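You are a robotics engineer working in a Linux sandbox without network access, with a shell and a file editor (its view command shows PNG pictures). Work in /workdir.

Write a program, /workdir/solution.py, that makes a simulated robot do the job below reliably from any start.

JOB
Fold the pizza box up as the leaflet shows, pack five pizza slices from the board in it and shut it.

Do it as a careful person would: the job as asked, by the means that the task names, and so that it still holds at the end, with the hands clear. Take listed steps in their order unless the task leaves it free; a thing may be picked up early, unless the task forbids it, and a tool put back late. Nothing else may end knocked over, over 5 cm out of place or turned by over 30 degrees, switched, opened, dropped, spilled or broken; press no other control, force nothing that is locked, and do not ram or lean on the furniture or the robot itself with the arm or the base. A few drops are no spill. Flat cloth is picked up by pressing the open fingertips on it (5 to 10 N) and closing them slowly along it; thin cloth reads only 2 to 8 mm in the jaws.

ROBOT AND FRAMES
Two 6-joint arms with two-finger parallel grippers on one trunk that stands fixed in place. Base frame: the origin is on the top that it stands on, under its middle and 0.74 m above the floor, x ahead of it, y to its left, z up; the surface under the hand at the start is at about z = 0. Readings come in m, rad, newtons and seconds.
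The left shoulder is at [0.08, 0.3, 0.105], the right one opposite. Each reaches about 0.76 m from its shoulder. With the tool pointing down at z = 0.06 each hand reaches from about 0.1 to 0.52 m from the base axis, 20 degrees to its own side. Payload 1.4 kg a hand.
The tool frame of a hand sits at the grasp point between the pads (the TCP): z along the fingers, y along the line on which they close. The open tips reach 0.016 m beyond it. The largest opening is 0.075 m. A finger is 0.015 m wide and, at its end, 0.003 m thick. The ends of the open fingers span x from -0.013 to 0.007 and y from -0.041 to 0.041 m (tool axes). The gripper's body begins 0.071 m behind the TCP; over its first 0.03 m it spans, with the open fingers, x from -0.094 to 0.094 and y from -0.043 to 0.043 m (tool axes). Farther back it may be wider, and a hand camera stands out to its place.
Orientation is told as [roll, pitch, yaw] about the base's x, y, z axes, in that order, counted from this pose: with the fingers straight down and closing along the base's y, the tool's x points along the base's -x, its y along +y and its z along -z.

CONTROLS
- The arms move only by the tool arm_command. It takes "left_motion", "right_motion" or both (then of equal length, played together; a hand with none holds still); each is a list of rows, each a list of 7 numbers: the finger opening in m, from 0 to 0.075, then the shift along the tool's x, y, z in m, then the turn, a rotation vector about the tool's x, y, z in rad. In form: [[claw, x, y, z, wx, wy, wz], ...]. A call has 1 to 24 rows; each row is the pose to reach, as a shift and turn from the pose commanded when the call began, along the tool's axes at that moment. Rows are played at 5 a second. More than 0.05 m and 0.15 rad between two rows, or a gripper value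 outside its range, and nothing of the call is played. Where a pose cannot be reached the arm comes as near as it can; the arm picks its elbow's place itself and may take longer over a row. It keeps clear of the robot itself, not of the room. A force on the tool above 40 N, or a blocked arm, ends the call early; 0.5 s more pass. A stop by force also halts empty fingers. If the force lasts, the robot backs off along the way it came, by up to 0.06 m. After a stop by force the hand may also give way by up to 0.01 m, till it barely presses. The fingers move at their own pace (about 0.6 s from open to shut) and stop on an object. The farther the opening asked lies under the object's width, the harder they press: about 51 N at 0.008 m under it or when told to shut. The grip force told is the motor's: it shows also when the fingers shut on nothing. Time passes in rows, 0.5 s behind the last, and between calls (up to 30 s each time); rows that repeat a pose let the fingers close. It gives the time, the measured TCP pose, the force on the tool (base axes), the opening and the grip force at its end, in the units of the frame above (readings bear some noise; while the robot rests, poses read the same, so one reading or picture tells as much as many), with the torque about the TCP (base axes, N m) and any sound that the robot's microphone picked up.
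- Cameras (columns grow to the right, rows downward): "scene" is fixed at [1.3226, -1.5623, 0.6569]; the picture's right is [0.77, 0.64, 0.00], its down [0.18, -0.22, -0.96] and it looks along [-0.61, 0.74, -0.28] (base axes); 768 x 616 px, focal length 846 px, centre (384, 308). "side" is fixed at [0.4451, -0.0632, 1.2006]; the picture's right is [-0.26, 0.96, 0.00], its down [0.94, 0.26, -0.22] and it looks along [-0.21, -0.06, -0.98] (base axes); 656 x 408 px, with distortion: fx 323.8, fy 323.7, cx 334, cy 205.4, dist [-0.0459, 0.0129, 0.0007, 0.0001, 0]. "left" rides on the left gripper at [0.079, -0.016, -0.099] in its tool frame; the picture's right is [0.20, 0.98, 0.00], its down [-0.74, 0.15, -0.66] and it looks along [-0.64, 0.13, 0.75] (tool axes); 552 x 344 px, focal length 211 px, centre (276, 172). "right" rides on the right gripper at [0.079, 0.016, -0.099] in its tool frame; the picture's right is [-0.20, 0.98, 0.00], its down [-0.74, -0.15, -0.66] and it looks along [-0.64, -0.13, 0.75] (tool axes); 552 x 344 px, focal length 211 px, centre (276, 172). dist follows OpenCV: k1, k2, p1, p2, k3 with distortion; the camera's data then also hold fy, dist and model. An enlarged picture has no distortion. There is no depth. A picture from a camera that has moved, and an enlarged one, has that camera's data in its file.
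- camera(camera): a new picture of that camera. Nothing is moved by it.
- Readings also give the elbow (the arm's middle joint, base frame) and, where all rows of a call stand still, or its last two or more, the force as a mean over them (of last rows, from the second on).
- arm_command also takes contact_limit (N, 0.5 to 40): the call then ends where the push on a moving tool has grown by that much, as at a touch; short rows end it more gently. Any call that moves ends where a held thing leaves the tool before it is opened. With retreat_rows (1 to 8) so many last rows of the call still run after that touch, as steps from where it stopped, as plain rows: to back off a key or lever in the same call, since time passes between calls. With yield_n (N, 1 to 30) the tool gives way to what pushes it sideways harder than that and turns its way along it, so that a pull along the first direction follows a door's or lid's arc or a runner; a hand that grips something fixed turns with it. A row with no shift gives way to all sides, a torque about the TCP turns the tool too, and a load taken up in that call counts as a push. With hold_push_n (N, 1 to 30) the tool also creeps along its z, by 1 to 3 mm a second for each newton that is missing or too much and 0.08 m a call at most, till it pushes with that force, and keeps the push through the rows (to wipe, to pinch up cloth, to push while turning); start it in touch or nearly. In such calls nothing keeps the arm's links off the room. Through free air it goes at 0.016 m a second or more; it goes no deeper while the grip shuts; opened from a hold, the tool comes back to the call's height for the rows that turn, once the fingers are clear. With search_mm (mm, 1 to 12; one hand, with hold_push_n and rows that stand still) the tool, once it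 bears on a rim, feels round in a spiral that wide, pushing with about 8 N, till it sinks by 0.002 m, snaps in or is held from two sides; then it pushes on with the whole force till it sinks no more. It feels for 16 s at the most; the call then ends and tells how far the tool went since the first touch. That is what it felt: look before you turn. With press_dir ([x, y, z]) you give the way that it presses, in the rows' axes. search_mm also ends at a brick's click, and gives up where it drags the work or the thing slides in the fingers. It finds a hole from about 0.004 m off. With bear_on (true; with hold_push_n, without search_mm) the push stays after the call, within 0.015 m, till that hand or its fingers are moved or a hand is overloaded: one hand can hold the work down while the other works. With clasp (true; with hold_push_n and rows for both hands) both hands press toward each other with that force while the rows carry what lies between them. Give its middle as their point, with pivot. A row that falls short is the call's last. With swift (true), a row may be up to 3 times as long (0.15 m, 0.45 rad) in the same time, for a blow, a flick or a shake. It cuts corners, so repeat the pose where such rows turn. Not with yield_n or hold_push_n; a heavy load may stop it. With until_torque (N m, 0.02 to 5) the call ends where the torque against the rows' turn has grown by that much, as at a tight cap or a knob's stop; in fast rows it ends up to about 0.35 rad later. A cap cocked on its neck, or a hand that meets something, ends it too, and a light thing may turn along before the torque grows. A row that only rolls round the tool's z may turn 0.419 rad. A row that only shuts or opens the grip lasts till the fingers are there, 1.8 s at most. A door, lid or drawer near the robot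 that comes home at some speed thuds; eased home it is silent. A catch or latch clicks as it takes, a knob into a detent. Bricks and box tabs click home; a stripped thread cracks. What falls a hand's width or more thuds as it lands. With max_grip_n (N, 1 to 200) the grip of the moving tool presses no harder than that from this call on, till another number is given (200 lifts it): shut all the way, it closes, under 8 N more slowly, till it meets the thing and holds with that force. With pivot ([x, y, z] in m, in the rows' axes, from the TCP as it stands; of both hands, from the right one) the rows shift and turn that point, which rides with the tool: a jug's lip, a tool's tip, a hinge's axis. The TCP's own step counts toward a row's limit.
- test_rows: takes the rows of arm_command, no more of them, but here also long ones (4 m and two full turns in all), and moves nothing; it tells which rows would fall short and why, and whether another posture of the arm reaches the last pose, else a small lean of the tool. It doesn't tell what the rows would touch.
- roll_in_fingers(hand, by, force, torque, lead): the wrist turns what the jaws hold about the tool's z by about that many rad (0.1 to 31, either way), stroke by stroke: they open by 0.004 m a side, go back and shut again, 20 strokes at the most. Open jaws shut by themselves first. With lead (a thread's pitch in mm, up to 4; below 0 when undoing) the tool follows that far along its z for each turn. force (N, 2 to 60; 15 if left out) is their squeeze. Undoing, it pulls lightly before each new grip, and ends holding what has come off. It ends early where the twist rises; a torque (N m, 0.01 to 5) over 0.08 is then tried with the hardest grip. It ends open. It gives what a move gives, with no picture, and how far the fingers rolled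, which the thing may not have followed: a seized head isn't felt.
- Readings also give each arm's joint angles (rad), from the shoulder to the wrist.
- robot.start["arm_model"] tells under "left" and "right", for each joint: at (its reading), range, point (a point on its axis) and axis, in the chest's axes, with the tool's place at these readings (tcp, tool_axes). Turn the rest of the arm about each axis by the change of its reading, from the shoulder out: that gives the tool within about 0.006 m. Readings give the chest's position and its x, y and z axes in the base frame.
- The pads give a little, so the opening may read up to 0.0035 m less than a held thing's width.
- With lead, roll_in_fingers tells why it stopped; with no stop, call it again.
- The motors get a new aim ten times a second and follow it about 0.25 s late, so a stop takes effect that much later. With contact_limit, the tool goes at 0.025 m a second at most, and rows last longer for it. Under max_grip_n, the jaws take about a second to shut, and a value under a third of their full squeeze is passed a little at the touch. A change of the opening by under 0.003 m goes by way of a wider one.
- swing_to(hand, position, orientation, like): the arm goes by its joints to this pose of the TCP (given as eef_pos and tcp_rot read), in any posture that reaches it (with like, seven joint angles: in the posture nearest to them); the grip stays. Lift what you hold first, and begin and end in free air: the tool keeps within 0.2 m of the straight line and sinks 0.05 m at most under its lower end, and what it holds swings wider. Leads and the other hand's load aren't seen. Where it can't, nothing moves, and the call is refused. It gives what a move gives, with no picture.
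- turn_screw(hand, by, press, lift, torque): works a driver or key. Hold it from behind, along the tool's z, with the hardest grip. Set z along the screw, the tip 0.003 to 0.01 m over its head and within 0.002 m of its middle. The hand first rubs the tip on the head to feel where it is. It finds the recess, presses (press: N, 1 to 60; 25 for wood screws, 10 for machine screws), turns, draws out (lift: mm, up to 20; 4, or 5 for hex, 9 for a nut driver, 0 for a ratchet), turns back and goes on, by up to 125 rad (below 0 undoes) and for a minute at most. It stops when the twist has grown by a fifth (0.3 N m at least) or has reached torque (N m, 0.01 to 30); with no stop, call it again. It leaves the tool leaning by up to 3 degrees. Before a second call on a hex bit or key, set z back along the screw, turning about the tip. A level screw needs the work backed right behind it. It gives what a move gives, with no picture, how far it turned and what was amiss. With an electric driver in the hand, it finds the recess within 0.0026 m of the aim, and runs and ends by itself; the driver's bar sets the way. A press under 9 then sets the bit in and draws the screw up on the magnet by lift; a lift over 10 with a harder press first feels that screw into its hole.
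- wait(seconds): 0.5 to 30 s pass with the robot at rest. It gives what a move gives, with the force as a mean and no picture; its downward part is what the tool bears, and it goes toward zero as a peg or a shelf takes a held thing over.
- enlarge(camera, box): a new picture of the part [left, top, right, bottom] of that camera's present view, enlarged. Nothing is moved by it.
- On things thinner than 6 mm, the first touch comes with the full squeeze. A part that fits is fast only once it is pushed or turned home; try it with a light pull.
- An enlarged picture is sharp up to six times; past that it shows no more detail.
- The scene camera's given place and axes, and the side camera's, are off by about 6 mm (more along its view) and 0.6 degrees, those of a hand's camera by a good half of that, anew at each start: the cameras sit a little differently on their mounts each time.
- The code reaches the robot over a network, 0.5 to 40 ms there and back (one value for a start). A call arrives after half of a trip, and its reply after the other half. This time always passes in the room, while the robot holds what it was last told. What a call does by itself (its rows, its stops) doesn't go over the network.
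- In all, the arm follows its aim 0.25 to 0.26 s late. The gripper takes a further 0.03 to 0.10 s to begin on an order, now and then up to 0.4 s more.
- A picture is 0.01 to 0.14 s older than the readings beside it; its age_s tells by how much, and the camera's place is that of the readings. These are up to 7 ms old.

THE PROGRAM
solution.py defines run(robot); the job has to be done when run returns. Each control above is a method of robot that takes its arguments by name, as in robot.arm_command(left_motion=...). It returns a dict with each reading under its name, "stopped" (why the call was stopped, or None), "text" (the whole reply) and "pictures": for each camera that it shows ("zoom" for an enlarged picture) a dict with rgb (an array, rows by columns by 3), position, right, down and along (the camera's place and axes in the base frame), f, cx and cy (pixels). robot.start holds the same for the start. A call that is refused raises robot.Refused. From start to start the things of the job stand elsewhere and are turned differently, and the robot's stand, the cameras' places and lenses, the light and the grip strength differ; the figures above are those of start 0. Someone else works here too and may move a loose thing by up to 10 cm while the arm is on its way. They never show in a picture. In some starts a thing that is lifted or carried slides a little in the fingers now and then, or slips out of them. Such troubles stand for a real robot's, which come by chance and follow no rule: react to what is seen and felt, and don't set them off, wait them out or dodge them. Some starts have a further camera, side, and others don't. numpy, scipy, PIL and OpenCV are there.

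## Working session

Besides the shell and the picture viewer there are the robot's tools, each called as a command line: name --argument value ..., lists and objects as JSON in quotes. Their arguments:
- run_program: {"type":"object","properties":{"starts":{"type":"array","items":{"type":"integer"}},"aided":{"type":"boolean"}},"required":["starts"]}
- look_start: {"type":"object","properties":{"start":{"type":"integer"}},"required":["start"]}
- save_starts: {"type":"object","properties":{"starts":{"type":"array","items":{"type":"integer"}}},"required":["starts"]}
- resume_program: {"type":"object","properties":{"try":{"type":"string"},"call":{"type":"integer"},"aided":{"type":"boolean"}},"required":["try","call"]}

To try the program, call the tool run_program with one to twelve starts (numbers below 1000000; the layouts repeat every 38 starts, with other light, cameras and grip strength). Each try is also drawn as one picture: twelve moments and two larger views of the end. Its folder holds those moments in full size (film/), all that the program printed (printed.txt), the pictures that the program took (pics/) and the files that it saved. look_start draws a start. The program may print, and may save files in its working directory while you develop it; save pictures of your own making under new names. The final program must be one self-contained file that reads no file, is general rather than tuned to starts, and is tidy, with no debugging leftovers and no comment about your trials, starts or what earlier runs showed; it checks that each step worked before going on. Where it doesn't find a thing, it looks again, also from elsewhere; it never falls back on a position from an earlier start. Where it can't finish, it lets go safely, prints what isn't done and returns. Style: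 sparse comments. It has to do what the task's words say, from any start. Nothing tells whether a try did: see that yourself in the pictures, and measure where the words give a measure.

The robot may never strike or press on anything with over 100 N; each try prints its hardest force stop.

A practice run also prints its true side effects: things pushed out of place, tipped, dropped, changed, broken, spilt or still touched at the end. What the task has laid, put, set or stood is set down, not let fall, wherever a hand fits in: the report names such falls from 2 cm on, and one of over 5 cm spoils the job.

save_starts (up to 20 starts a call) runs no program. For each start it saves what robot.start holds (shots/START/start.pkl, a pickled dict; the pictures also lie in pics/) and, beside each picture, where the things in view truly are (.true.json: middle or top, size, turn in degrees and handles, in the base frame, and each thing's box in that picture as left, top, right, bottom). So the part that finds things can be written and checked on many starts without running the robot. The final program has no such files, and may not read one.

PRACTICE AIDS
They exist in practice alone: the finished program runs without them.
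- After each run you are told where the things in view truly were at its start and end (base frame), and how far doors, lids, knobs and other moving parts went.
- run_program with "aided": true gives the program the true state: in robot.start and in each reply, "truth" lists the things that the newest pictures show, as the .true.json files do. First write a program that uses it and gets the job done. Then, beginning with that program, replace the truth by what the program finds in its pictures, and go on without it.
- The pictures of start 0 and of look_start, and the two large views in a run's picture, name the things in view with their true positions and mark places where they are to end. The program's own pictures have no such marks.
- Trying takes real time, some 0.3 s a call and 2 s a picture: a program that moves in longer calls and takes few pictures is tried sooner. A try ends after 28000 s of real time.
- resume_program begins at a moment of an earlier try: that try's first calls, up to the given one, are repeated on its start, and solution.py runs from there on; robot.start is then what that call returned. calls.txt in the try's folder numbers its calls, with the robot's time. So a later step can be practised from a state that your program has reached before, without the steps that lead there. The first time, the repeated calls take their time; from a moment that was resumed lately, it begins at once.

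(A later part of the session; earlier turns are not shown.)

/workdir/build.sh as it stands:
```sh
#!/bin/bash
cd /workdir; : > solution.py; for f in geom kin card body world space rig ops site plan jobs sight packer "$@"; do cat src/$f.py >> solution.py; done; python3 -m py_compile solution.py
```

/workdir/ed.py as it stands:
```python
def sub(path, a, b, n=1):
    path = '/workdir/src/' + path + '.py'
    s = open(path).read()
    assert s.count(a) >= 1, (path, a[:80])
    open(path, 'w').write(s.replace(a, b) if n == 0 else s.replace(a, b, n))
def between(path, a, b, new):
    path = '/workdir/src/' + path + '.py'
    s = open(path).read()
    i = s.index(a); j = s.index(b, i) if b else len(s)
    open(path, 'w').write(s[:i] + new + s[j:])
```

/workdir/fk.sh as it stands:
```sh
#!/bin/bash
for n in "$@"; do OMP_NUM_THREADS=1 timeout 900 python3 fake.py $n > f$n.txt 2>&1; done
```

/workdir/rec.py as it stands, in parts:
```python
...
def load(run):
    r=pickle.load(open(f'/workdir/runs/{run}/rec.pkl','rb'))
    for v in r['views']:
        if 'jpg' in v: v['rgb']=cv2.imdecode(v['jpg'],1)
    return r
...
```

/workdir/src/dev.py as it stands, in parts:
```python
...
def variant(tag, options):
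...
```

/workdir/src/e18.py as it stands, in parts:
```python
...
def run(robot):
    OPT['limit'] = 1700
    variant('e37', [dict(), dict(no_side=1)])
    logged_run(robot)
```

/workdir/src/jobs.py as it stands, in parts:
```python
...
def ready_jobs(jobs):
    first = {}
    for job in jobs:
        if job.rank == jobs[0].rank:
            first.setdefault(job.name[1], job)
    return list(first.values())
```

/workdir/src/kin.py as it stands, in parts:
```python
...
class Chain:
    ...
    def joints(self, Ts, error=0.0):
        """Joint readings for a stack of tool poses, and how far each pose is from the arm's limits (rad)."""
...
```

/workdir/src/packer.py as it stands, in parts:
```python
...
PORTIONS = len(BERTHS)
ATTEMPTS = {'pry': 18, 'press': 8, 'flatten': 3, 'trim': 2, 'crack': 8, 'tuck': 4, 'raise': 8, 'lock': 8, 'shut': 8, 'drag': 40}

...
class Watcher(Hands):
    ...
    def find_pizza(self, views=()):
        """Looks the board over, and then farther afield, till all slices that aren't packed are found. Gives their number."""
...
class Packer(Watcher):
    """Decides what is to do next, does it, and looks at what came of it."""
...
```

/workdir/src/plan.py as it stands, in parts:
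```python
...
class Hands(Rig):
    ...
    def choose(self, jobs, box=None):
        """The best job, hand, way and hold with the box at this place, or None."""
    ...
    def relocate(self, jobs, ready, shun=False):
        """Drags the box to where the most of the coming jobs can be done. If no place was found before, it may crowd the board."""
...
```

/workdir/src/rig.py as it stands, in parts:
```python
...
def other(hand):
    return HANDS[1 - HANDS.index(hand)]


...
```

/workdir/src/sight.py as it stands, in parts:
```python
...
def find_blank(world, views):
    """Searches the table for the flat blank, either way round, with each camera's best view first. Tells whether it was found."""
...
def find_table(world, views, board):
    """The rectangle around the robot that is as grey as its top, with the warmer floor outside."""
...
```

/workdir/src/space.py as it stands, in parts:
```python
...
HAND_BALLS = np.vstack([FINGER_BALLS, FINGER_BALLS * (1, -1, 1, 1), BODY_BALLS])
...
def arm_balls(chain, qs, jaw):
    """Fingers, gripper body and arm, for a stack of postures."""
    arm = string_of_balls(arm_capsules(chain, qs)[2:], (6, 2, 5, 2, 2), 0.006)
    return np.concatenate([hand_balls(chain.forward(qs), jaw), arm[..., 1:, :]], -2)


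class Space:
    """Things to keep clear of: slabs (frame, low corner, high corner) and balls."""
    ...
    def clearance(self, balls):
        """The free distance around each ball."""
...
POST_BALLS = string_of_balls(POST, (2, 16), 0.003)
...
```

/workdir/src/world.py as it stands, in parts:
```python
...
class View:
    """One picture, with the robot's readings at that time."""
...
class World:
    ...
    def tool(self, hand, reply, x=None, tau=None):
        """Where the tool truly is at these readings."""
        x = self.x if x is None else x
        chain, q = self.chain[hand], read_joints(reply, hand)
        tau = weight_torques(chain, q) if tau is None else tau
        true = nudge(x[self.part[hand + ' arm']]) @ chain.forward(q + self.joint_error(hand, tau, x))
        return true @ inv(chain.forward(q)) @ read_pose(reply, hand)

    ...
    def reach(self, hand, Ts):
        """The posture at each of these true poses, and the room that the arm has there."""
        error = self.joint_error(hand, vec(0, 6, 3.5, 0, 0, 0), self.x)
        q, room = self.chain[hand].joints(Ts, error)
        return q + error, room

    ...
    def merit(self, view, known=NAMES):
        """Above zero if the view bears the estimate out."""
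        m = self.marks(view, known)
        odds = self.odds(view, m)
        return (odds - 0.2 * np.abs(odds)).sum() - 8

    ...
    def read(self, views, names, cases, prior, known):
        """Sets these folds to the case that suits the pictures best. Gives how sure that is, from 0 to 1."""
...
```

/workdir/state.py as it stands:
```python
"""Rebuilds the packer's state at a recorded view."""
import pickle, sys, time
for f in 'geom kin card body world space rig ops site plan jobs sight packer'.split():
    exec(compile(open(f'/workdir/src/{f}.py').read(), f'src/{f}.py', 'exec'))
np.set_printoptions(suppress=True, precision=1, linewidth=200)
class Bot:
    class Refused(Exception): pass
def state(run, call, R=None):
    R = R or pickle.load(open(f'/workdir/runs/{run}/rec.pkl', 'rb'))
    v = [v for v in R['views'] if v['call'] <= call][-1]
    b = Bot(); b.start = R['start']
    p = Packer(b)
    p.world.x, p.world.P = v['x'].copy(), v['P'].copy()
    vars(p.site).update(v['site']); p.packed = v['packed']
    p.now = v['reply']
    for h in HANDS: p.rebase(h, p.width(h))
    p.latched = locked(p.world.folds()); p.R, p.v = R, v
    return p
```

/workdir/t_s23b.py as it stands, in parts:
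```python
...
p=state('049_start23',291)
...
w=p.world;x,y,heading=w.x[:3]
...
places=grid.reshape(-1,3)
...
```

```bash
cd /workdir && cat src/plan.py
```

```text
CELL = 0.015
PRESSES = [(turn(Y, -rad(lean)) @ turn(X, rad(side)) @ turn(Z, rad(roll)) @ DOWN, math.hypot(lean, side) / 60 + abs(roll) / 500)
           for lean, side in ((0, 0), (12, 0), (24, 0), (34, 0), (0, 25), (0, -25), (20, 25), (20, -25), (32, 18), (32, -18))
           for roll in (0, 35, -35, 68, -68, 95, -95)]
AROUND = np.stack(np.meshgrid(*[np.arange(-0.9, 0.9, CELL)] * 2, indexing='ij'), -1)


def lookup(raster, corner, cell, xy):
    i = np.clip(np.round((xy - corner) / cell).astype(int), 0, np.array(raster.shape) - 1)
    return raster[i[..., 0], i[..., 1]]


def stand_map(chain, paths):
    """For each place of an arm's foot in the box's frame: how far it is inside the region whence one of the paths is in reach."""
    feet = AROUND.reshape(-1, 2)
    good = np.zeros(len(feet), bool)
    for Ts in paths:
        left = np.nonzero(~good & (np.linalg.norm(feet - Ts[0, :2, 3], axis=1) < 0.7))[0]
        for T in Ts[np.unique(np.linspace(0, len(Ts) - 1, 12).astype(int))]:
            d = T[:2, 3] - feet[left]
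            ahead = np.zeros((len(left), 4, 4))
            c, s = (d / (np.linalg.norm(d, axis=1, keepdims=True) + 1e-9)).T[..., None]
            ahead[:, 0], ahead[:, 1], ahead[:, 2] = c * T[0] + s * T[1], c * T[1] - s * T[0], T[2]
            ahead[:, :2, 3] = chain.base + np.outer(np.linalg.norm(d, axis=1), (1, 0))
            left = left[chain.joints(ahead)[1] > 0.1]
        good[left] = True
    good = good.reshape(AROUND.shape[:2])
    return np.where(good, ndimage.distance_transform_edt(good) - 0.5, 0.5 - ndimage.distance_transform_edt(~good)) * CELL


class NoPlace(Snag):
    """The box can't be taken to where the next job could be done."""


class Job:
    """One step of the work: the ways to do it, the panels that the hand is meant to touch, and the ways to hold the box
    meanwhile: by a side wall, with a stop in front of it, or pressed down at one of some spots."""

    def __init__(self, name, rank, angles, after, make, busy=(), holds=(), picks=None, optional=False):
        self.name, self.rank, self.angles, self.after = name, rank, dict(angles), after
        self.make, self.busy, self.holds, self.picks, self.optional = make, busy, holds, picks, optional
        self.folds = {n: rad(a) for n, a in angles.items()}

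    def grips(self):
        if 'stop' in self.holds:
            return stops()
        return wall_grips(self.angles, (0, 12, -12, 24, -24, 35, -35), True)

    def ways(self):
        card = Space(card_slabs(np.eye(4), self.folds, [*self.busy, *lying(self.folds)]))
        ways = []
        for way in self.make():
            free = card.clearance(hand_balls(way.Ts, way.spans)).min()
            way.cost += 100 * max(0, 0.008 - free)
            if free > -0.002 and way.cost < np.inf:
                ways.append(way)
        return ways


def wall_grips(angles, leans=(0,), sides_only=False, bends=(0,)):
    """Pinches from above on the walls that stand: pose at rest, pose upright, and cost."""
    out, places = [], (0, 0.012, -0.015, -0.03) if sides_only else PLACES['side']
    folds = {name: rad(a) for name, a in angles.items()}
    for name, places in (('side+', places), ('side-', places), ('front', () if sides_only else (0, -0.07, 0.07))):
        if angles[name] > (85 if name == 'front' else 32):
            along = PANELS[name]['axis']
            across = np.cross(Z, along)
            pinched = ['front', 'rim', 'inner', 'ear+', 'ear-'] if name == 'front' else [name]
            others = Space(card_slabs(np.eye(4), folds, pinched + lying(folds)))
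            for s, flip, lean, bend in itertools.product(places, (1, -1), leans, (0,) if locked(folds) else bends):
                upright, height = (88, 0.022) if sides_only else (90 + bend, 0.027)
                foot = PANELS[name]['point'] + s * np.abs(along) - 0.003 * across * (name == 'front')
                R = turn(along, rad(upright - 90)) @ turn(across, rad(lean)) @ axes(-Z, flip * across)
                Ts = np.array([tip_pose(foot + turn(along, rad(a)) @ across * (height + 0.007 * (a < 50)), R) for a in (angles[name], upright)])
                free = others.clearance(hand_balls(Ts, 0.045)).min()
                if free > 0.005:
                    out.append((*Ts, abs(lean) / 40 + abs(bend) / 25 + abs(s) + 50 * max(0, 0.012 - free)))
    return out


def floor_grips(angles, packed):
    """Both fingertips pressed on card that lies flat, which they grip better than the table does."""
    folds = {name: rad(a) for name, a in angles.items()}
    walls = Space(card_slabs(np.eye(4), folds, lying(folds)))
    Ts = [tip_pose(vec(u, v, THICK), axes(-Z, out)) for name, u in (('base', 0), ('back', -0.1), ('front', 0.1), ('lid', -0.19))
          for v in (0, 0.06, -0.06) for out in (X, Y, -X, -Y) if name in lying(folds) and not packed]
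    return [(T, T, 0.0) for T in Ts if walls.clearance(hand_balls(T, OPEN)).min() > 0.005]


def on_floor(grip):
    return apply(grip[1], (0, 0, TIP))[2] < 0.01


def stops(line=0.0):
    """Shut fingers that lean against the front wall: pose near it, pose at it, and cost."""
    out = []
    for s, flip, lean in itertools.product((0, 0.02, -0.02), (1, -1), (0, 15, -15)):
        T = aside_step(tip_pose((line + s) * Y, turn(X, rad(lean)) @ axes(-Z, flip * X)), *STOP).T
        out.append((shifted(T, 0.012 * X), T, abs(lean) / 40 + 25 * abs(s)))
    return out


@functools.cache
def slice_grips(far):
    """Grips in a slice's frame: cost, pitch and tool pose."""
    middle = vec(0, 0, 0.012)
    tilts, yaws, pitches, shifts = ((0, 10, 17), (0, 15, 23, 30), (0, 15, 28, 38, 46), (0, 0.025)) if far else ((0, 12), (0, 12, 20), PITCHES, (0,))
    return [(abs(tilt) / 10 + abs(yaw) / 15 + 20 * abs(shift), pitch,
             pose(shift * Y) @ about(middle, Y, rad(tilt)) @ about(middle, Z, rad(yaw)) @ slice_grip(pitch, flip))
            for tilt, yaw, pitch, shift in itertools.product(*[{*a, *(-np.array(a))} for a in (tilts, yaws, pitches, shifts)]) for flip in (1, -1)]


def handy(picks):
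    return any(abs(pitch) <= 15 and cost < 1.6 for (_, pitch), (cost, _, _) in picks.items())


class Hands(Rig):
    """Chooses hands and postures for the jobs, and keeps the arms clear of things and of each other."""

    def __init__(self, robot):
        super().__init__(robot)
        self.site = Site(np.eye(4), vec(1, 1), flat_pose(9, 9, 0), [])
        self.holding, self.picked, self.packed, self.shunned = None, None, 0, []
        self.maps, self.fumbles = {}, collections.defaultdict(list)
        self.tries = collections.Counter()
        self.strains, self.balks, self.jams, self.cramped = (collections.Counter() for _ in range(4))
        self.dice = np.random.default_rng(0)

    def space(self, hand):
        w, arm = self.world, self.balls(other(hand)) + (0, 0, 0, 0.012)
        return Space([TABLE_SLAB] + card_slabs(w.box(), w.folds()) + self.site.slabs(), np.vstack([POST_BALLS, arm]))

    def route(self, hand, step, load=None, effort=100):
        jaw = max(step.span, self.width(hand))
        return free_path(self.world.chain[hand], self.space(hand), self.posture(hand), self.posture(hand, step.T), jaw, load, effort)

    def travel(self, hand, step, load=None):
        chain = self.world.chain[hand]
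        if hand == self.holding:
            self.let_go()
        if not self.synced[hand]:
            self.swing(hand, self.aim[hand].T)
        route = self.route(hand, step, load)
        if route is None and not self.holding:
            self.park(other(hand), arm_balls(chain, joint_path([self.posture(hand), self.posture(hand, step.T)]), OPEN))
            route = self.route(hand, step, load)
        if route is None:
            raise Snag('no free path')
        steps = [Step(T, step.jaw) for T in chain.forward(joint_path(route, 0.13))[1:]]
        self.move(hand, *steps, pace=0.045 if load is None else 0.03, rest=1, **({} if load is not None else {'max_grip_n': 200}))

    def sweep(self, hand, job, way, box):
        """The balls of the arm along this way and the room that it has, if it is in reach and clear of things."""
        wary = min(2, self.balks[job.name])
        q, room = self.world.reach(hand, box @ way.Ts)
        if room.min() > 0.05 + 0.04 * wary and (self.site.support(apply(box, way.ground)) > 0.008).all():
            balls = arm_balls(self.world.chain[hand], q, way.spans)
            if (Space(self.site.slabs()).clearance(balls).min() > 0.003 and Space(balls=POST_BALLS).clearance(balls).min() > 0.018 + 0.012 * wary
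                    and Space(self.site.slabs(), POST_BALLS).clearance(carried(box, way.sweep)).min(initial=1) > 0.002):
                return balls, room.min()

    def holds(self, hand, job, how, box):
        """The poses in which this hand could hold the box: approach, hold and cost."""
        if how == 'side':
            return [(box @ rest, box @ up, cost) for rest, up, cost in job.grips]
        out = []
        for spot in how:
            p = apply(box, (*spot, THICK))
            d = p[:2] - self.world.chain[hand].base
            if self.site.support(p) > 0.015 and np.linalg.norm(d) < 0.62:
                facing = turn(Z, math.atan2(d[1], d[0]))
                for R, cost in PRESSES:
                    T = tip_pose(p, facing @ R)
                    out.append((T, T, cost + 0.3 * (abs(spot[0]) > 0.046)))
        return out

    def find_stop(self, hand, box, balls, way):
        """The best pose for this hand at the front wall, if it can do its part in shutting the lid from there."""
        near, Ts, cost = (np.array(a) for a in zip(*stops(way.line)))
        things, free, room = Space(self.site.slabs(), POST_BALLS + (0, 0, 0, 0.015)), np.ones(len(Ts)), np.ones(len(Ts))
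        for place, rows in way.company().items():
            q, spare = self.world.reach(hand, [box @ aside_step(T, *place).T for T in Ts])
            room = np.minimum(room, spare)
            ok = (room > 0.07) & (free > 0.005)
            if not ok.any():
                return None
            arm = arm_balls(self.world.chain[hand], q[ok], 0.0)
            free[ok] = np.min([free[ok], things.clearance(arm).min(1), Space(balls=balls[rows]).clearance(arm).min(1)], 0)
        cost += 30 * np.maximum(0, 0.02 - free) + 4 * np.maximum(0, 0.2 - room) + 100 * ~(ok & (free > 0.005))
        i = np.argmin(cost)
        return (cost[i], box @ near[i], box @ Ts[i], 'stop') if cost[i] < 50 else None

    def find_hold(self, hand, job, how, box, balls, way):
        """The best hold for this hand that keeps out of the way of the other one and the card: cost, approach, hold and kind."""
        if how == 'stop':
            return self.find_stop(hand, box, balls, way)
        avoid, card, on_wall = Space(balls=balls), Space(balls=carried(box, way.sweep)), how == 'side'
        if self.holding == hand and not on_wall and self.aim[hand].wrench.any() and box is self.here:
            spot = apply(inv(box) @ self.aim[hand].T, (0, 0, TIP))[:2]
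            if (np.linalg.norm(np.array(how) - spot, axis=1).min() < 0.02
                    and min(space.clearance(self.balls(hand)).min() for space in (avoid, card)) > 0.015):
                return -0.5, None, None, how
        holds = self.holds(hand, job, how, box)
        if not holds:
            return None
        near, Ts, cost = (np.array(a) for a in zip(*holds))
        q, room = self.world.reach(hand, Ts)
        ok = np.nonzero((room > 0.1) & (self.world.reach(hand, pose(0.045 * Z) @ Ts)[1] > 0.05))[0]
        if not len(ok):
            return None
        arm = arm_balls(self.world.chain[hand], q[ok], 0.0)
        free = Space(card_slabs(box, job.folds, lying(job.folds)) + self.site.slabs()).clearance(arm)[:, FINGERS * on_wall:].min(1)
        free = np.min([free, card.clearance(arm).min(1), Space(balls=POST_BALLS).clearance(arm).min(1) - 0.015], 0)
        aside = np.minimum(avoid.clearance(arm), avoid.clearance(arm + (0, 0, 0.045, 0)) + 0.004).min(1)
        cost = cost[ok] + 40 * np.maximum(0, 0.02 - free) + 30 * np.maximum(0, 0.035 - aside) + 100 * (np.minimum(free, aside) < 0.005)
        i = np.argmin(cost)
        return (cost[i] + (how != job.holds[self.tries[job.name] // 2 % len(job.holds)]), near[ok[i]], Ts[ok[i]], how) if cost[i] < 50 else None

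    def choose(self, jobs, box=None):
        """The best job, hand, way and hold with the box at this place, or None."""
        self.here = self.world.box()
        box = self.here if box is None else box
        if jobs and jobs[0].rank > 0 and self.steadiness(vec(*box[:2, 3], yaw_of(box))[None]) < -0.03:
            return None
        options = [(way.cost + 4 * max(0, 0.25 - found[1]) + 0.3 * (hand == self.holding) + self.tries[job.name] * self.dice.uniform(0, 0.8),
                    job, hand, way, found[0])
                   for job in jobs for way in job.ways for hand in way.hands for found in [self.sweep(hand, job, way, box)] if found]
        best = None
        for cost, job, hand, way, balls in sorted(options, key=lambda o: o[0])[:20]:
            if best and cost - 0.5 > best[0]:
                break
            for hold in [self.find_hold(other(hand), job, how, box, balls, way) for how in job.holds] or [(0, None)]:
                if hold and (not best or cost + hold[0] < best[0]):
                    best = (cost + hold[0], job, hand, way, balls, hold[1:])
        return best and best[1:]

    def let_go(self):
        if self.holding:
            hand, self.holding = self.holding, None
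            T, jaw = self.aim[hand].T, max(self.aim[hand].jaw, 0.035 * (self.width(hand) > 0.0008))
            self.move(hand, *[Step(T, jaw)] * 3, Step(shifted(T, 0.045 * Z), jaw))

    def make_room(self, hand, balls):
        """Takes this hand out of the way of the balls, if it is in it."""
        if Space(balls=balls).clearance(self.balls(hand)).min() < 0.035 and not self.park(hand, balls) and not self.holding:
            self.park(other(hand), self.balls(hand))
            self.park(hand, balls)

    def park(self, hand, balls):
        avoid, chain = Space(balls=balls), self.world.chain[hand]
        outward = 1 if hand == 'left' else -1
        Ts = np.array([pose(np.r_[chain.base, 0.135] + r * turn(Z, a)[:, 0], turn(Z, a) @ DOWN)
                       for a in outward * np.radians([-40, -20, 0, 20, 40, 60]) for r in (0.2, 0.28, 0.35)])
        q = chain.joints(Ts)[0]
        parked = arm_balls(chain, q, 0.03)
        free = np.minimum(avoid.clearance(parked), self.space(hand).clearance(parked) + 0.02).min(1)
        for best in np.argsort(0.005 * np.abs(q - self.posture(hand)).sum(1) - np.minimum(free, 0.06))[:3]:
            if self.route(hand, Step(Ts[best], self.aim[hand].jaw), effort=30):
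                self.travel(hand, Step(Ts[best], self.aim[hand].jaw))
                return True

    def take_hold(self, hand, near, T, how, first=True):
        jaw = 0.045 if how == 'side' else OPEN if how == 'floor' else 0.0
< truncated lines 268-315 >
..., Step(shifted(T, lift * Z), 0, span=0.042), pace=0.015)
        return self.picked[1]

    def set_down(self, hand, T):
        self.move(hand, Step(shifted(T, 0.003 * Z), 0), pace=0.012, rest=2)
        self.carrying = None
        self.move(hand, *[Step(shifted(T, 0.003 * Z), 0.066)] * 3, Step(shifted(T, 0.035 * Z), 0.066), pace=0.015)

    def put_back(self):
        hand, (T, load) = self.carrying, self.picked
        here = self.tool(hand)
        if gap(here, T)[0] > 0.06:
            self.move(hand, Step(shifted(here, max(0, 0.08 - here[2, 3]) * Z), 0, span=0.042), pace=0.015)
            self.travel(hand, Step(shifted(T, 0.035 * Z), 0, span=0.042), load)
        self.set_down(hand, T)

    def bring_nearer(self, piece):
        """Moves a slice that is hard to get at to a better place on the board. Gives its new pose."""
        board, rest = self.site.board, [T for T in self.site.slices if T is not piece]
        spots = [pose(apply(board, (x, y, BOARD[2])), turn(Z, yaw_of(piece) + rad(a)))
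                 for x in np.linspace(-0.075, 0.075, 5) for y in np.linspace(-0.105, 0.105, 7) for a in (0, 25, -25)]
        things = Space([(T, SLICE * (-1, -1, 0), SLICE) for T in rest] + card_slabs(self.world.box(), self.world.folds()))
        shape = np.array([(0, y, 0.01, 0.042) for y in (-0.035, 0, 0.035)])
        spots = [T for T in spots if things.clearance(carried(T, shape)).min() > 0 and gap(T, piece)[0] > 0.04
                 and outside(board, BOARD, apply(T, shape[:, :3])).max() < -0.012]
        for (hand, pitch), (_, _, T) in sorted(self.picks(piece, True).items(), key=lambda item: item[1][0] + abs(item[0][1]) / 40):
            foot = self.world.chain[hand].base
            for spot in sorted(spots, key=lambda S: abs(np.linalg.norm(S[:2, 3] - foot) - 0.38) + 0.5 * gap(S, piece)[0]):
                end = spot @ inv(piece) @ T
                path = [shifted(blend(T, end, k), 0.035 * Z) for k in np.linspace(0, 1, 6)] + [end]
                q, room = self.world.reach(hand, path)
                if (room.min() > 0.03 and room[-1] > 0.1 and things.clearance(arm_balls(self.world.chain[hand], q, 0.066)).min() > 0.002
                        and handy(self.picks(spot))):
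                    self.fetch(hand, piece, T, 0.035)
                    self.move(hand, *[Step(T, 0, span=0.042) for T in path[1:-1]], pace=0.015)
                    self.set_down(hand, end)
                    return spot
        raise NoPlace('no better place for the slice')

    def perform(self, job, hand, way, balls, hold):
        start, late = way.steps[0].placed(self.world.box()), hold[0] is not None and self.jams[job.name] % 2
        if not job.holds or hold[0] is not None:
            self.let_go()
            if job.holds and not late:
                self.take_hold(other(hand), *hold)
            else:
                self.make_room(other(hand), np.vstack([balls.reshape(-1, 4), carried(self.world.box(), way.sweep)]))
        load = self.fetch(hand, *job.picks[hand, way.pitch][1:]) if job.picks else None
        self.jams[job.name] += 1
        self.travel(hand, start, load)
        if late:
            self.take_hold(other(hand), *hold, False)
        self.jams[job.name] -= 1
        box = self.check_box(hand)
        try:
            for move in way.moves[1:]:
                if move.steps and move.steps[0].jaw > 0.04:
                    self.carrying = None
                self.play(hand, move, box, 0.88 ** min(2, self.strains[job.name]))
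        except Snag as snag:
            self.strains[job.name] += isinstance(snag, Overload)
            self.balks[job.name] += 'reach' in str(snag)
            raise

    def play(self, hand, move, box, vigour):
        if isinstance(move, Until):
            for moves in move.runs:
                with contextlib.suppress(Overload):
                    for part in moves:
                        self.play(hand, part, box, vigour)
                    if move.test(self, hand):
                        return
                box[:2] = self.world.box()[:2]
            raise Snag('the card does not yield')
        if move.aside:
            T = inv(box) @ self.aim[other(hand)].T
            self.move(other(hand), *[aside_step(T, *place).placed(box) for place in move.aside], **move.options)
        elif move.feel:
            step = move.steps[0].placed(box)
            box[2, 3] += self.feel(hand, step, move.feel, THICK if apply(step.T, move.feel)[2] > 0.0025 else 0.0)
        else:
            self.move(hand, *[s.placed(box, vigour) for s in move.steps], **move.options)
            if move.pinches and self.width(hand) < 0.0008:
                raise Snag('no card in the fingers')
        self.world.bend(move.leaves, 0.1)
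        if move.sight:
            self.follow_box()
            box[:2] = self.world.box()[:2]

    def margins(self, key, paths, places):
        """For each hand, how far the box could be off from each place (x, y, heading) with one of the paths in reach."""
        if key not in self.maps:
            self.maps[key] = stand_map(self.world.chain['left'], paths())
        return np.array([lookup(self.maps[key], AROUND[0, 0], CELL, seen_from(places, self.world.chain[h].base)) for h in HANDS])

    def hold_margins(self, job, how, places):
        if how in ('side', 'stop'):
            return self.margins(how, lambda: [T[None] for _, T, cost in job.grips if cost < 0.7], places)
        d = np.array([np.linalg.norm(seen_from(places, self.world.chain[h].base)[:, None] - how, axis=2) for h in HANDS])
        return np.minimum(0.55 - d, d - 0.17).max(2)

    def job_margin(self, job, places):
        work = np.full((2, len(places)), -1.0)
        for pitch, hands in {way.pitch: way.hands for way in job.ways}.items():
            rows = [HANDS.index(hand) for hand in hands]
            margins = self.margins((job.name, pitch), lambda: [way.Ts for way in job.ways if way.pitch == pitch], places)
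            work[rows] = np.maximum(work, margins)[rows]
        if job.holds:
            work = np.minimum(work, np.max([self.hold_margins(job, how, places) for how in job.holds], 0)[::-1])
        ground = job.ways[0].ground[:, :2] if job.ways else []
        return np.min([work.max(0)] + [self.site.support(spread(places, p)) for p in ground], 0)

    def steadiness(self, places):
        """Above zero where the box's floor, and its centre of mass with the lid laid back, are well on the table."""
        return np.minimum(self.site.support(places[:, :2]) - 0.08, self.site.support(spread(places, (-0.08, 0))) - 0.06)

    def footing(self, places, folds, least=-1.0):
        """The room to spare that the box has at each place: to the table's edge, the board, the stand and the arms' feet."""
        points = np.vstack([apply(T, np.insert(MARK_XY[MARK_PANEL == i][::4], 2, 0, 1)) for i, T in enumerate(panel_frames(folds).values())])
        free = np.column_stack([self.steadiness(places), np.ones((len(places), 3))])
        for p in points[np.argsort(-np.linalg.norm(points[:, :2], axis=1))]:
            rows = np.nonzero((free >= least).all(1))[0]
            free[rows, 1:] = np.minimum(free[rows, 1:], self.site.room(spread(places[rows], p[:2]), p[2]))
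        return free

    def can_drag(self, grip, places):
        """For each hand, the places at which it has this grip in reach, past the robot's stand, and hasn't failed with it."""
        key, spot = grip[1].round(2).tobytes(), spread(places, grip[1][:2, 3])
        good = self.margins(key, lambda: [np.array([grip[1], shifted(grip[1], 0.045 * Z)])], places) > 0
        for row, hand in zip(good, HANDS):
            foot = self.world.chain[hand].base
            nearest = foot + (spot - foot) * np.clip(-(spot - foot) @ foot / ((spot - foot) ** 2).sum(1), 0, 1)[:, None]
            row &= (np.linalg.norm(nearest, axis=1) > 0.095) & (np.linalg.norm(spot, axis=1) > 0.13)
            for place in self.fumbles[hand, key][1:]:
                row &= apart(places, place) > 0.03
        return good

    def drag_grips(self, angles, here):
        """The walls' middles. If none of them is in reach here, also a slanted grip or else one on the floor."""
        grips = [grip for grip in wall_grips(angles) if grip[2] < 0.03]
        if not any(self.can_drag(grip, here).any() for grip in grips):
            more = sorted(wall_grips(angles, (0, 18, -18, 32, -32), bends=(0, 18, -15)), key=lambda grip: grip[2]) + floor_grips(angles, self.packed)
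            near = (grip for grip in more if max(self.world.reach(hand, [self.world.box() @ grip[1]])[1][0] for hand in HANDS) > 0.1)
            grips += itertools.islice((grip for grip in near if self.can_drag(grip, here).any()), 2)
        if not grips:
            raise NoPlace('no grip to drag the box by')
        return grips

    def relocate(self, jobs, ready, shun=False):
        """Drags the box to where the most of the coming jobs can be done. If no place was found before, it may crowd the board."""
        w, need = self.world, max(0, self.cramped[ready[0].name] - 1)
        x, y, heading = w.x[:3]
        grid = np.stack(np.meshgrid(x + 0.02 * np.arange(-int((x - 0.08) / 0.02), (0.6 - x) / 0.02),
                                    y + 0.02 * np.arange(-int((y + 0.6) / 0.02), (0.6 - y) / 0.02),
                                    heading + np.radians(np.arange(0, 360, 10)), indexing='ij'), -1)
        places = grid.reshape(-1, 3)
        origin = np.argmin(np.abs(places - w.x[:3]).sum(1))
        least = np.minimum((0, -0.012 * need, 0, 0), self.footing(places[[origin]], w.folds())[0] - 0.003)
        free = self.footing(places, w.folds(), least)
        nodes = np.nonzero((free >= least).all(1))[0]
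        places, free, origin = places[nodes], free[nodes], np.searchsorted(nodes, origin)
        grips = self.drag_grips(ready[0].angles, places[[origin]])
        usable = np.vstack([self.can_drag(grip, places) for grip in grips])
        effort, before = csgraph.dijkstra(drag_graph(grid.shape[:3], nodes, free, usable), directed=False, indices=origin, return_predecessors=True)
        margin = np.array([self.job_margin(job, places) for job in jobs])
        score, chain = np.zeros(len(places)), np.ones(len(places), bool)
        for rank in sorted({job.rank for job in jobs}):
            group = margin[[job.rank == rank for job in jobs]]
            score += chain * ((group > 0.012) * (1 + 10 * np.minimum(group, 0.045))).sum(0)
            chain &= (group > 0.012).all(0)
        first = margin[[job in ready for job in jobs]].max(0)
        score += 30 * np.minimum(first, 0.03) + 25 * np.minimum(free, 0.025).sum(1) - effort[:len(places)] / (3 if on_floor(grips[0]) else 25)
        score -= 50 * np.maximum(0, 0.2 - np.linalg.norm(places[:, :2], axis=1))
        self.shunned += [(ready[0].rank, w.x[:3].copy())] * shun
        for rank, place in self.shunned:
            score -= 6 * (rank == ready[0].rank) * np.exp(-(apart(places, place) / 0.07) ** 2)
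        score[first <= -0.008 * need] = -np.inf
        score[origin] = -np.inf
        for _ in range(70):
            goal = np.argmax(score)
            if score[goal] == -np.inf:
                break
            if self.choose(ready, flat_pose(*places[goal])):
                route = [goal]
                while route[-1] != origin:
                    route.append(before[route[-1]])
                layer, index = np.divmod(route[::-1], len(places))
                end = 1 + np.argmax(layer[1:] != layer[1])
                grip, hand = divmod(layer[1] - 1, 2)
                end = min(end, 6) if on_floor(grips[grip]) else end
                return self.drag(HANDS[hand], grips[grip], places[index[1:end]], free[index[1:end]])
            off = apart(places, places[goal])
            score -= 1.5 * np.exp(-(off / 0.1) ** 2) + np.where(off < (0.01 if need else 0.025), np.inf, 0)
        raise NoPlace('no place for the box')

    def drag(self, hand, grip, places, free):
        near, up, _ = grip
        places = np.column_stack([places[:, :2], np.unwrap(places[:, 2])])

        def line(a, b):
            return np.linspace(a, b, 2 + int(np.linalg.norm((b - a) * (1, 1, 0.2)) / 0.02))

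        route, i = [], 0
        while i < len(places) - 1:
            for j in range(len(places) - 1, i, -1):
                part = line(places[i], places[j])
                reach = self.world.reach(hand, [flat_pose(*p) @ up for p in part])[1]
                if reach.min() > 0.08 and (self.footing(part, self.world.folds()) >= np.minimum(0.01, free[i:j + 1].min(0)) - 0.003).all():
                    break
            route, i = route + [flat_pose(*p) for p in part[1:]], j
        self.let_go()
        Ts = [box @ up for box in route]
        box, held = self.world.box(), False
        try:
            self.make_room(other(hand), arm_balls(self.world.chain[hand], self.world.reach(hand, Ts)[0], 0.0))
            self.take_hold(hand, box @ near, box @ up, 'floor' if on_floor(grip) else 'side')
            held = True
            self.move(hand, *[Step(T, OPEN, -12 * Z) if on_floor(grip) else Step(T, 0) for T in Ts], pace=0.02, twist=0.1, rest=1)
        except Snag:
            if held:
                self.world.put_box(self.tool(hand) @ inv(up))
            self.fumbles[hand, up.round(2).tobytes()].append(self.world.x[:3].copy())
            raise
        self.world.put_box(route[-1])
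        self.let_go()
        return hand


def apart(places, place):
    return np.hypot(np.linalg.norm(places[:, :2] - place[:2], axis=1), 0.15 * wrap(places[:, 2] - place[2]))


def seen_from(places, point):
    d = (complex(*point) - (places[:, 0] + 1j * places[:, 1])) * np.exp(-1j * places[:, 2])
    return np.column_stack([d.real, d.imag])


def spread(places, point):
    d = complex(*point) * np.exp(1j * places[:, 2])
    return places[:, :2] + np.column_stack([d.real, d.imag])


def drag_graph(shape, nodes, free, usable):
    """Layer 0 holds the places with the box let go; each further layer the places with one grip on it."""
    n = len(nodes)
    number = np.full(shape, -1)
    number.ravel()[nodes] = np.arange(n)
    number = np.pad(np.pad(number, ((1, 1), (1, 1), (0, 0)), constant_values=-1), ((0, 0), (0, 0), (1, 1)), 'wrap')
    at = np.array(np.unravel_index(nodes, shape)) + 1
    toll = 1 + (60 * np.maximum(0, 0.012 - free) + 300 * np.maximum(0, -free)).sum(1)
    edges = []
    for layer, ok in enumerate(usable, 1):
        a = np.nonzero(ok)[0]
        edges.append((a, layer * n + a, np.full(len(a), 6.0)))
        for step in list(itertools.product((-1, 0, 1), repeat=3))[:13]:
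            b = number[tuple(at[:, a] + np.array(step)[:, None])]
            both = (b >= 0) & ok[b]
            edges.append((layer * n + a[both], layer * n + b[both], 0.25 * np.linalg.norm(step) * (toll[a[both]] + toll[b[both]])))
    a, b, cost = (np.concatenate(e) for e in zip(*edges))
    return sparse.csr_matrix((cost, (a, b)), shape=(n * (len(usable) + 1),) * 2)
```

```bash
cd /workdir && grep -h "out of reach, app" runs/05[234]_*/log.txt | sed 's/.*(row [0-9]*: //; s/;.*//' | sort | uniq -c; grep -c "SNAG out of reach" runs/05[234]_*/log.txt | grep -v ":0"; grep -n "POST" src/body.py src/space.py | head; cat > t_60.py <<'E'
exec(open('state.py').read())
np.set_printoptions(precision=2)
for run in sys.argv[1:]:
    R=pickle.load(open(f'runs/{run}/rec.pkl','rb')); p=state(run,9999,R); w=p.world
    for r in R['record']:
        k=[k for k in r['reply'] if 'out of reach' in k]
        if k:
            h=k[0].split()[0]; rep=r['reply']
            T=w.tool(h,rep); q=w.chain[h].joints([T])[0][0]; b=arm_balls(w.chain[h],q,rep[h+'_width'])
            o=other(h); bo=arm_balls(w.chain[o],w.chain[o].joints([w.tool(o,rep)])[0][0],0)
            c=Space(balls=POST_BALLS).clearance(b); c2=Space(balls=bo).clearance(b)
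            print(run[-3:],round(rep['time']),h,q,'post',round(c.min()*1e3),c.argmin(),len(b),len(HAND_BALLS),(b[c.argmin()]*1e3).round(),'arm',round(c2.min()*1e3),c2.argmin(),str(rep[k[0]])[8:60])
E
python3 t_60.py 054_start177 054_start162 $(grep -l "SNAG out of reach" runs/05[234]_*/log.txt | cut -d/ -f2 | grep -v "177\|162\|117")
```

```text
      1 the arm would meet the other arm
     53 the arm would meet the robot's body
runs/053_start116/log.txt:1
runs/053_start117/log.txt:40
runs/054_start162/log.txt:1
runs/054_start177/log.txt:12
src/body.py:15:POST = [(vec(0, 0, 0.005), vec(0, 0, 0.07), 0.05), (vec(0, 0, 0.07), vec(-0.16, 0, 0.62), 0.025)]
src/space.py:55:POST_BALLS = string_of_balls(POST, (2, 16), 0.003)
177 618 left [1.36 0.93 0.91 1.35 1.6  0.7 ] post 50 51 68 52 [ 69. -95. 127.  27.] arm 50 67 ow 1: the arm would meet the robot's body; short by 
177 625 left [1.36 0.94 0.9  1.36 1.62 0.7 ] post 50 51 68 52 [ 68. -95. 127.  27.] arm 48 67 ow 1: the arm would meet the robot's body; short by 
177 633 left [1.36 0.95 0.87 1.38 1.62 0.71] post 51 51 68 52 [ 67. -96. 127.  27.] arm 46 67 ow 1: the arm would meet the robot's body; short by 
177 645 left [1.35 0.92 0.94 1.32 1.6  0.7 ] post 50 51 68 52 [ 72. -93. 125.  27.] arm 55 67 ow 2: the arm would meet the robot's body; short by 
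177 652 left [1.36 0.93 0.91 1.35 1.61 0.7 ] post 49 51 68 52 [ 68. -94. 127.  27.] arm 49 67 ow 1: the arm would meet the robot's body; short by 
177 660 left [1.36 0.95 0.87 1.38 1.62 0.7 ] post 51 51 68 52 [ 69. -96. 127.  27.] arm 47 67 ow 1: the arm would meet the robot's body; short by 
177 687 left [1.38 0.94 0.9  1.34 1.61 0.4 ] post 46 51 68 52 [ 87. -72. 127.  27.] arm 39 67 ow 2: the arm would meet the robot's body; short by 
177 695 left [1.37 0.95 0.89 1.34 1.6  0.4 ] post 49 51 68 52 [ 90. -74. 125.  27.] arm 41 67 ow 3: the arm would meet the robot's body; short by 
177 703 left [1.38 0.94 0.89 1.34 1.6  0.39] post 48 51 68 52 [ 88. -74. 126.  27.] arm 40 67 ow 2: the arm would meet the robot's body; short by 
177 763 left [1.35 0.95 0.89 1.34 1.59 0.49] post 52 51 68 52 [ 90. -81. 124.  27.] arm 51 67 ow 4: the arm would meet the robot's body; short by 
177 771 left [1.35 0.97 0.86 1.36 1.59 0.49] post 54 51 68 52 [ 90. -83. 125.  27.] arm 50 67 ow 3: the arm would meet the robot's body; short by 
177 780 left [1.35 0.97 0.86 1.36 1.59 0.49] post 54 51 68 52 [ 90. -82. 125.  27.] arm 51 67 ow 4: the arm would meet the robot's body; short by 
162 638 left [1.43 0.68 1.35 1.13 1.61 0.11] post 28 51 68 52 [ 92. -12. 125.  27.] arm 63 67 ow 2: the arm would meet the robot's body; short by 
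116 491 left [1.29 1.   0.34 1.59 2.02 1.15] post 916 57 68 52 [128.  67. 247.  84.] arm -33 67 ow 5: the arm would meet the other arm; short by 0.0
```

```bash
cd /workdir && grep -n "balks" src/*.py | cut -c1-150 && python3 - <<'E'
from ed import *
sub('plan', """        wary = min(2, self.balks[job.name])
        q, room = self.world.reach(hand, box @ way.Ts)
        if room.min() > 0.05 + 0.04 * wary and""", """        wary, Ts = np.clip(len(self.balks[job.name]) - self.cramped[job.name], 0, 4), box @ way.Ts
        if any(h == hand and np.linalg.norm(Ts[:, :3, 3] - spot, axis=1).min() < 0.035 * (wary - 1) for h, spot in self.balks[job.name]):
            return None
        q, room = self.world.reach(hand, Ts)
        if room.min() > 0.05 + 0.04 * min(2, wary) and""")
sub('plan', "            self.balks[job.name] += 'reach' in str(snag)\n", "            self.balks[job.name] += [(hand, self.tool(hand)[:3, 3])] * ('reach' in str(snag))\n")
sub('plan', "        self.maps, self.fumbles = {}, collections.defaultdict(list)\n        self.tries = collections.Counter()\n        self.strains, self.balks, self.jams, self.cramped =",
 "        self.maps, self.fumbles, self.balks = {}, collections.defaultdict(list), collections.defaultdict(list)\n        self.tries, self.strains, self.jams, self.cramped =")
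sub('packer', "'pry': 18", "'pry': 24")
sub('e18', "OPT['limit'] = 1700", "OPT['limit'] = 9000")
sub('e18', "    variant('e37', [dict(), dict(no_side=1)])\n", "")
E
./build.sh dev e18; cat > t_61.py <<'E'
exec(open('state.py').read())
# blank search on the glare case
R=pickle.load(open('runs/054_start158/rec.pkl','rb'))
def mk(v):
    rgb=cv2.imdecode(v['jpg'],1); T=v['told']
    return View(v['camera'],dict(rgb=rgb,f=v['f'],cx=v['centre'][0]+.5,cy=v['centre'][1]+.5,position=T[:3,3],right=T[:3,0],down=T[:3,1],along=T[:3,2]),v['reply'])
b=Bot(); b.start=R['start']; p=Packer(b); w=p.world
views=[View(c,pic,p.now) for c,pic in R['start']['pictures'].items()]+[mk(v) for v in R['views'][:10]]
print(find_blank(w,views), w.x[:3]*[1e3,1e3,57.3], [(v.camera,round(w.merit(v))) for v in views])
print(p.find_pizza(views), p.site.board[:3,3]*1e3, find_table(w,views,p.site.board)[1]*1e3)
# balks
p=state('054_start177',371); p.packed=0
jobs=p.jobs(); ready=ready_jobs(jobs); print([j.name for j in ready])
p.drag=lambda hand,grip,places,free: print('drag',hand,places[-1]*[1e3,1e3,57.3])
spot=[p.world.tool('left',r['reply'])[:3,3] for r in p.R['record'] if any('out of reach' in k for k in r['reply'])][0]
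for n in range(5):
    c=p.choose(ready); print(n,c and (c[1],c[2].cost))
    if not c:
        try: p.relocate(jobs,ready)
        except NoPlace as e: print(e)
    p.balks[ready[0].name].append(('left',spot))
E
python3 t_61.py; grep -n "TRUTH\[" src/dev.py | cut -c1-140
```

```text
src/plan.py:130:        self.strains, self.balks, self.jams, self.cramped = (collections.Counter() for _ in range(4))
src/plan.py:158:        wary = min(2, self.balks[job.name])
src/plan.py:376:            self.balks[job.name] += 'reach' in str(snag)
True [216.5  54.8 -38.7] [('scene', -14), ('right', -8), ('left', 94), ('side', -156), ('scene', 76), ('side', -487), ('scene', 27), ('side', -364), ('left', -8), ('left', 130), ('left', 133), ('right', -8), ('right', 67), ('right', 71)]
5 [462.  314.1   0. ] [668. 900.]
[('flatten', 'wing+')]
0 ('right', 0.0)
1 ('right', 0.0)
2 ('right', 0.0)
3 None
drag left [369.   22.7  62.8]
4 None
drag left [369.   22.7  62.8]
26:    TRUTH['seen'], TRUTH['slices'] = set(), []
30:            TRUTH['folds'][SHORT[n]] = t['now']; TRUTH['seen'].add(SHORT[n]); FRESH.add(SHORT[n])
32:            TRUTH['box'] = t
34:            TRUTH['slices'].append(t)
36:            TRUTH['board'] = t
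67:    b = TRUTH['box']
76:    if not TRUTH['box']:
82:    b = TRUTH['box']
86:    ang = ' '.join(f"{k}={v:.0f}" for k, v in sorted(TRUTH['folds'].items()) if abs(v - SHOWN.get(k, 0)) > 1.5)
87:    SHOWN.update({k: v for k, v in TRUTH['folds'].items() if abs(v - SHOWN.get(k, 0)) > 1.5})
150:    bad = ' '.join(f"{k}:{a[k]:.0f}~{TRUTH['folds'][k]:.0f}" for k in sorted(FRESH) if abs(a[k] - TRUTH['folds'][k]) > (15 if k in ('rim
166:    log('   sees_shut', shut, MERITS[-2:], 'lid', ints([deg(self.world.fold(n)) for n in ('back', 'lid')]), 'true', [round(TRUTH['folds'
190:    b = TRUTH['board']
200:        [ints([*apply(inv(true_box()), t['centre']) * 1e3, (t['yaw'] - TRUTH['box']['yaw'] + 90) % 180]) for t in TRUTH['slices']
```

```bash
cd /workdir && ./build.sh && wc solution.py && grep -n "OPT\|open(\|pickle\|truth\|print(\|log(" solution.py | grep -v "np.log(" | head; head -30 solution.py; grep -n "^\s*#" solution.py | cut -c1-200; python3 -m pyflakes solution.py 2>&1 | head; python3 - <<'E'
import ast,re
s=open('/workdir/solution.py').read(); t=ast.parse(s)
names=[n.name for n in ast.walk(t) if isinstance(n,(ast.FunctionDef,ast.ClassDef))]+[x.id for n in t.body if isinstance(n,ast.Assign) for tg in n.targets for x in ast.walk(tg) if isinstance(x,ast.Name)]
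print('unused',[n for n in names if len(re.findall(r'\b'+n+r'\b',s))<2])
print('max line',max(map(len,s.split('\n'))))
E
timeout 200 ./fk.sh 25; tail -2 f25.txt
```

```text
  2754  18155 143410 solution.py
2749:        print('The box is folded, packed and shut.')
2751:        print(f'Not done: {reason}; {packer.packed} of {PORTIONS} slices are packed.')
import collections
import contextlib
import functools
import itertools
import math
import re

import cv2
import numpy as np
from scipy import fft, linalg, ndimage, optimize, sparse, spatial
from scipy.sparse import csgraph
from scipy.spatial.transform import Rotation

X, Y, Z = np.eye(3)
DOWN = np.diag([-1.0, 1.0, -1.0])
rad, deg = math.radians, math.degrees


def vec(*a):
    return np.array(a, float)


def unit(v):
    return v / np.linalg.norm(v)


def turn(axis, angle):
    return Rotation.from_rotvec(np.asarray(axis, float) * angle).as_matrix()


88:# The gripper as boxes in the tool's axes: fingers, rail, motor and camera.
184:# The blank in its own frame, in mm: x runs from the lid to the front wall, y across, z up.
298:# Convex pieces of one finger, closed, on the tool's +y side, and of the gripper's body (tool axes).
728:# The gripper as balls (x, y, z, radius in tool axes): one closed finger, and the body.
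994:# The ways to work the card, all in the box's frame. Angles are in degrees here.
1221:# The inner wall counts as curled from this angle to the front wall on.
1317:# Where each slice is lowered across the box, and where it is then slid to, up to its neighbour.
1320:# Slices are soft, and break at about twice this squeeze (N).
1370:# Places of the other hand's shut fingers while the lid is shut: x and z of the tips, the tilt, and the push downward.
1396:        # The flap's tip must stay short of the front finger, or the lid wedges between the jaws.
2137:        # The flap is left short of square, so that it wedges the lid shut; it comes last, as the work on the wings bends it back.
2142:        # A rear ear that has sprung out would block the back wall.
2477:        # Seen from above, glare on the table can hide the card's edges.
python3.13: No module named pyflakes
unused []
max line 158
shut lid r cost 0.0 t=673 cpu 0.2
DONE 673 drags 7 cpu 95
```

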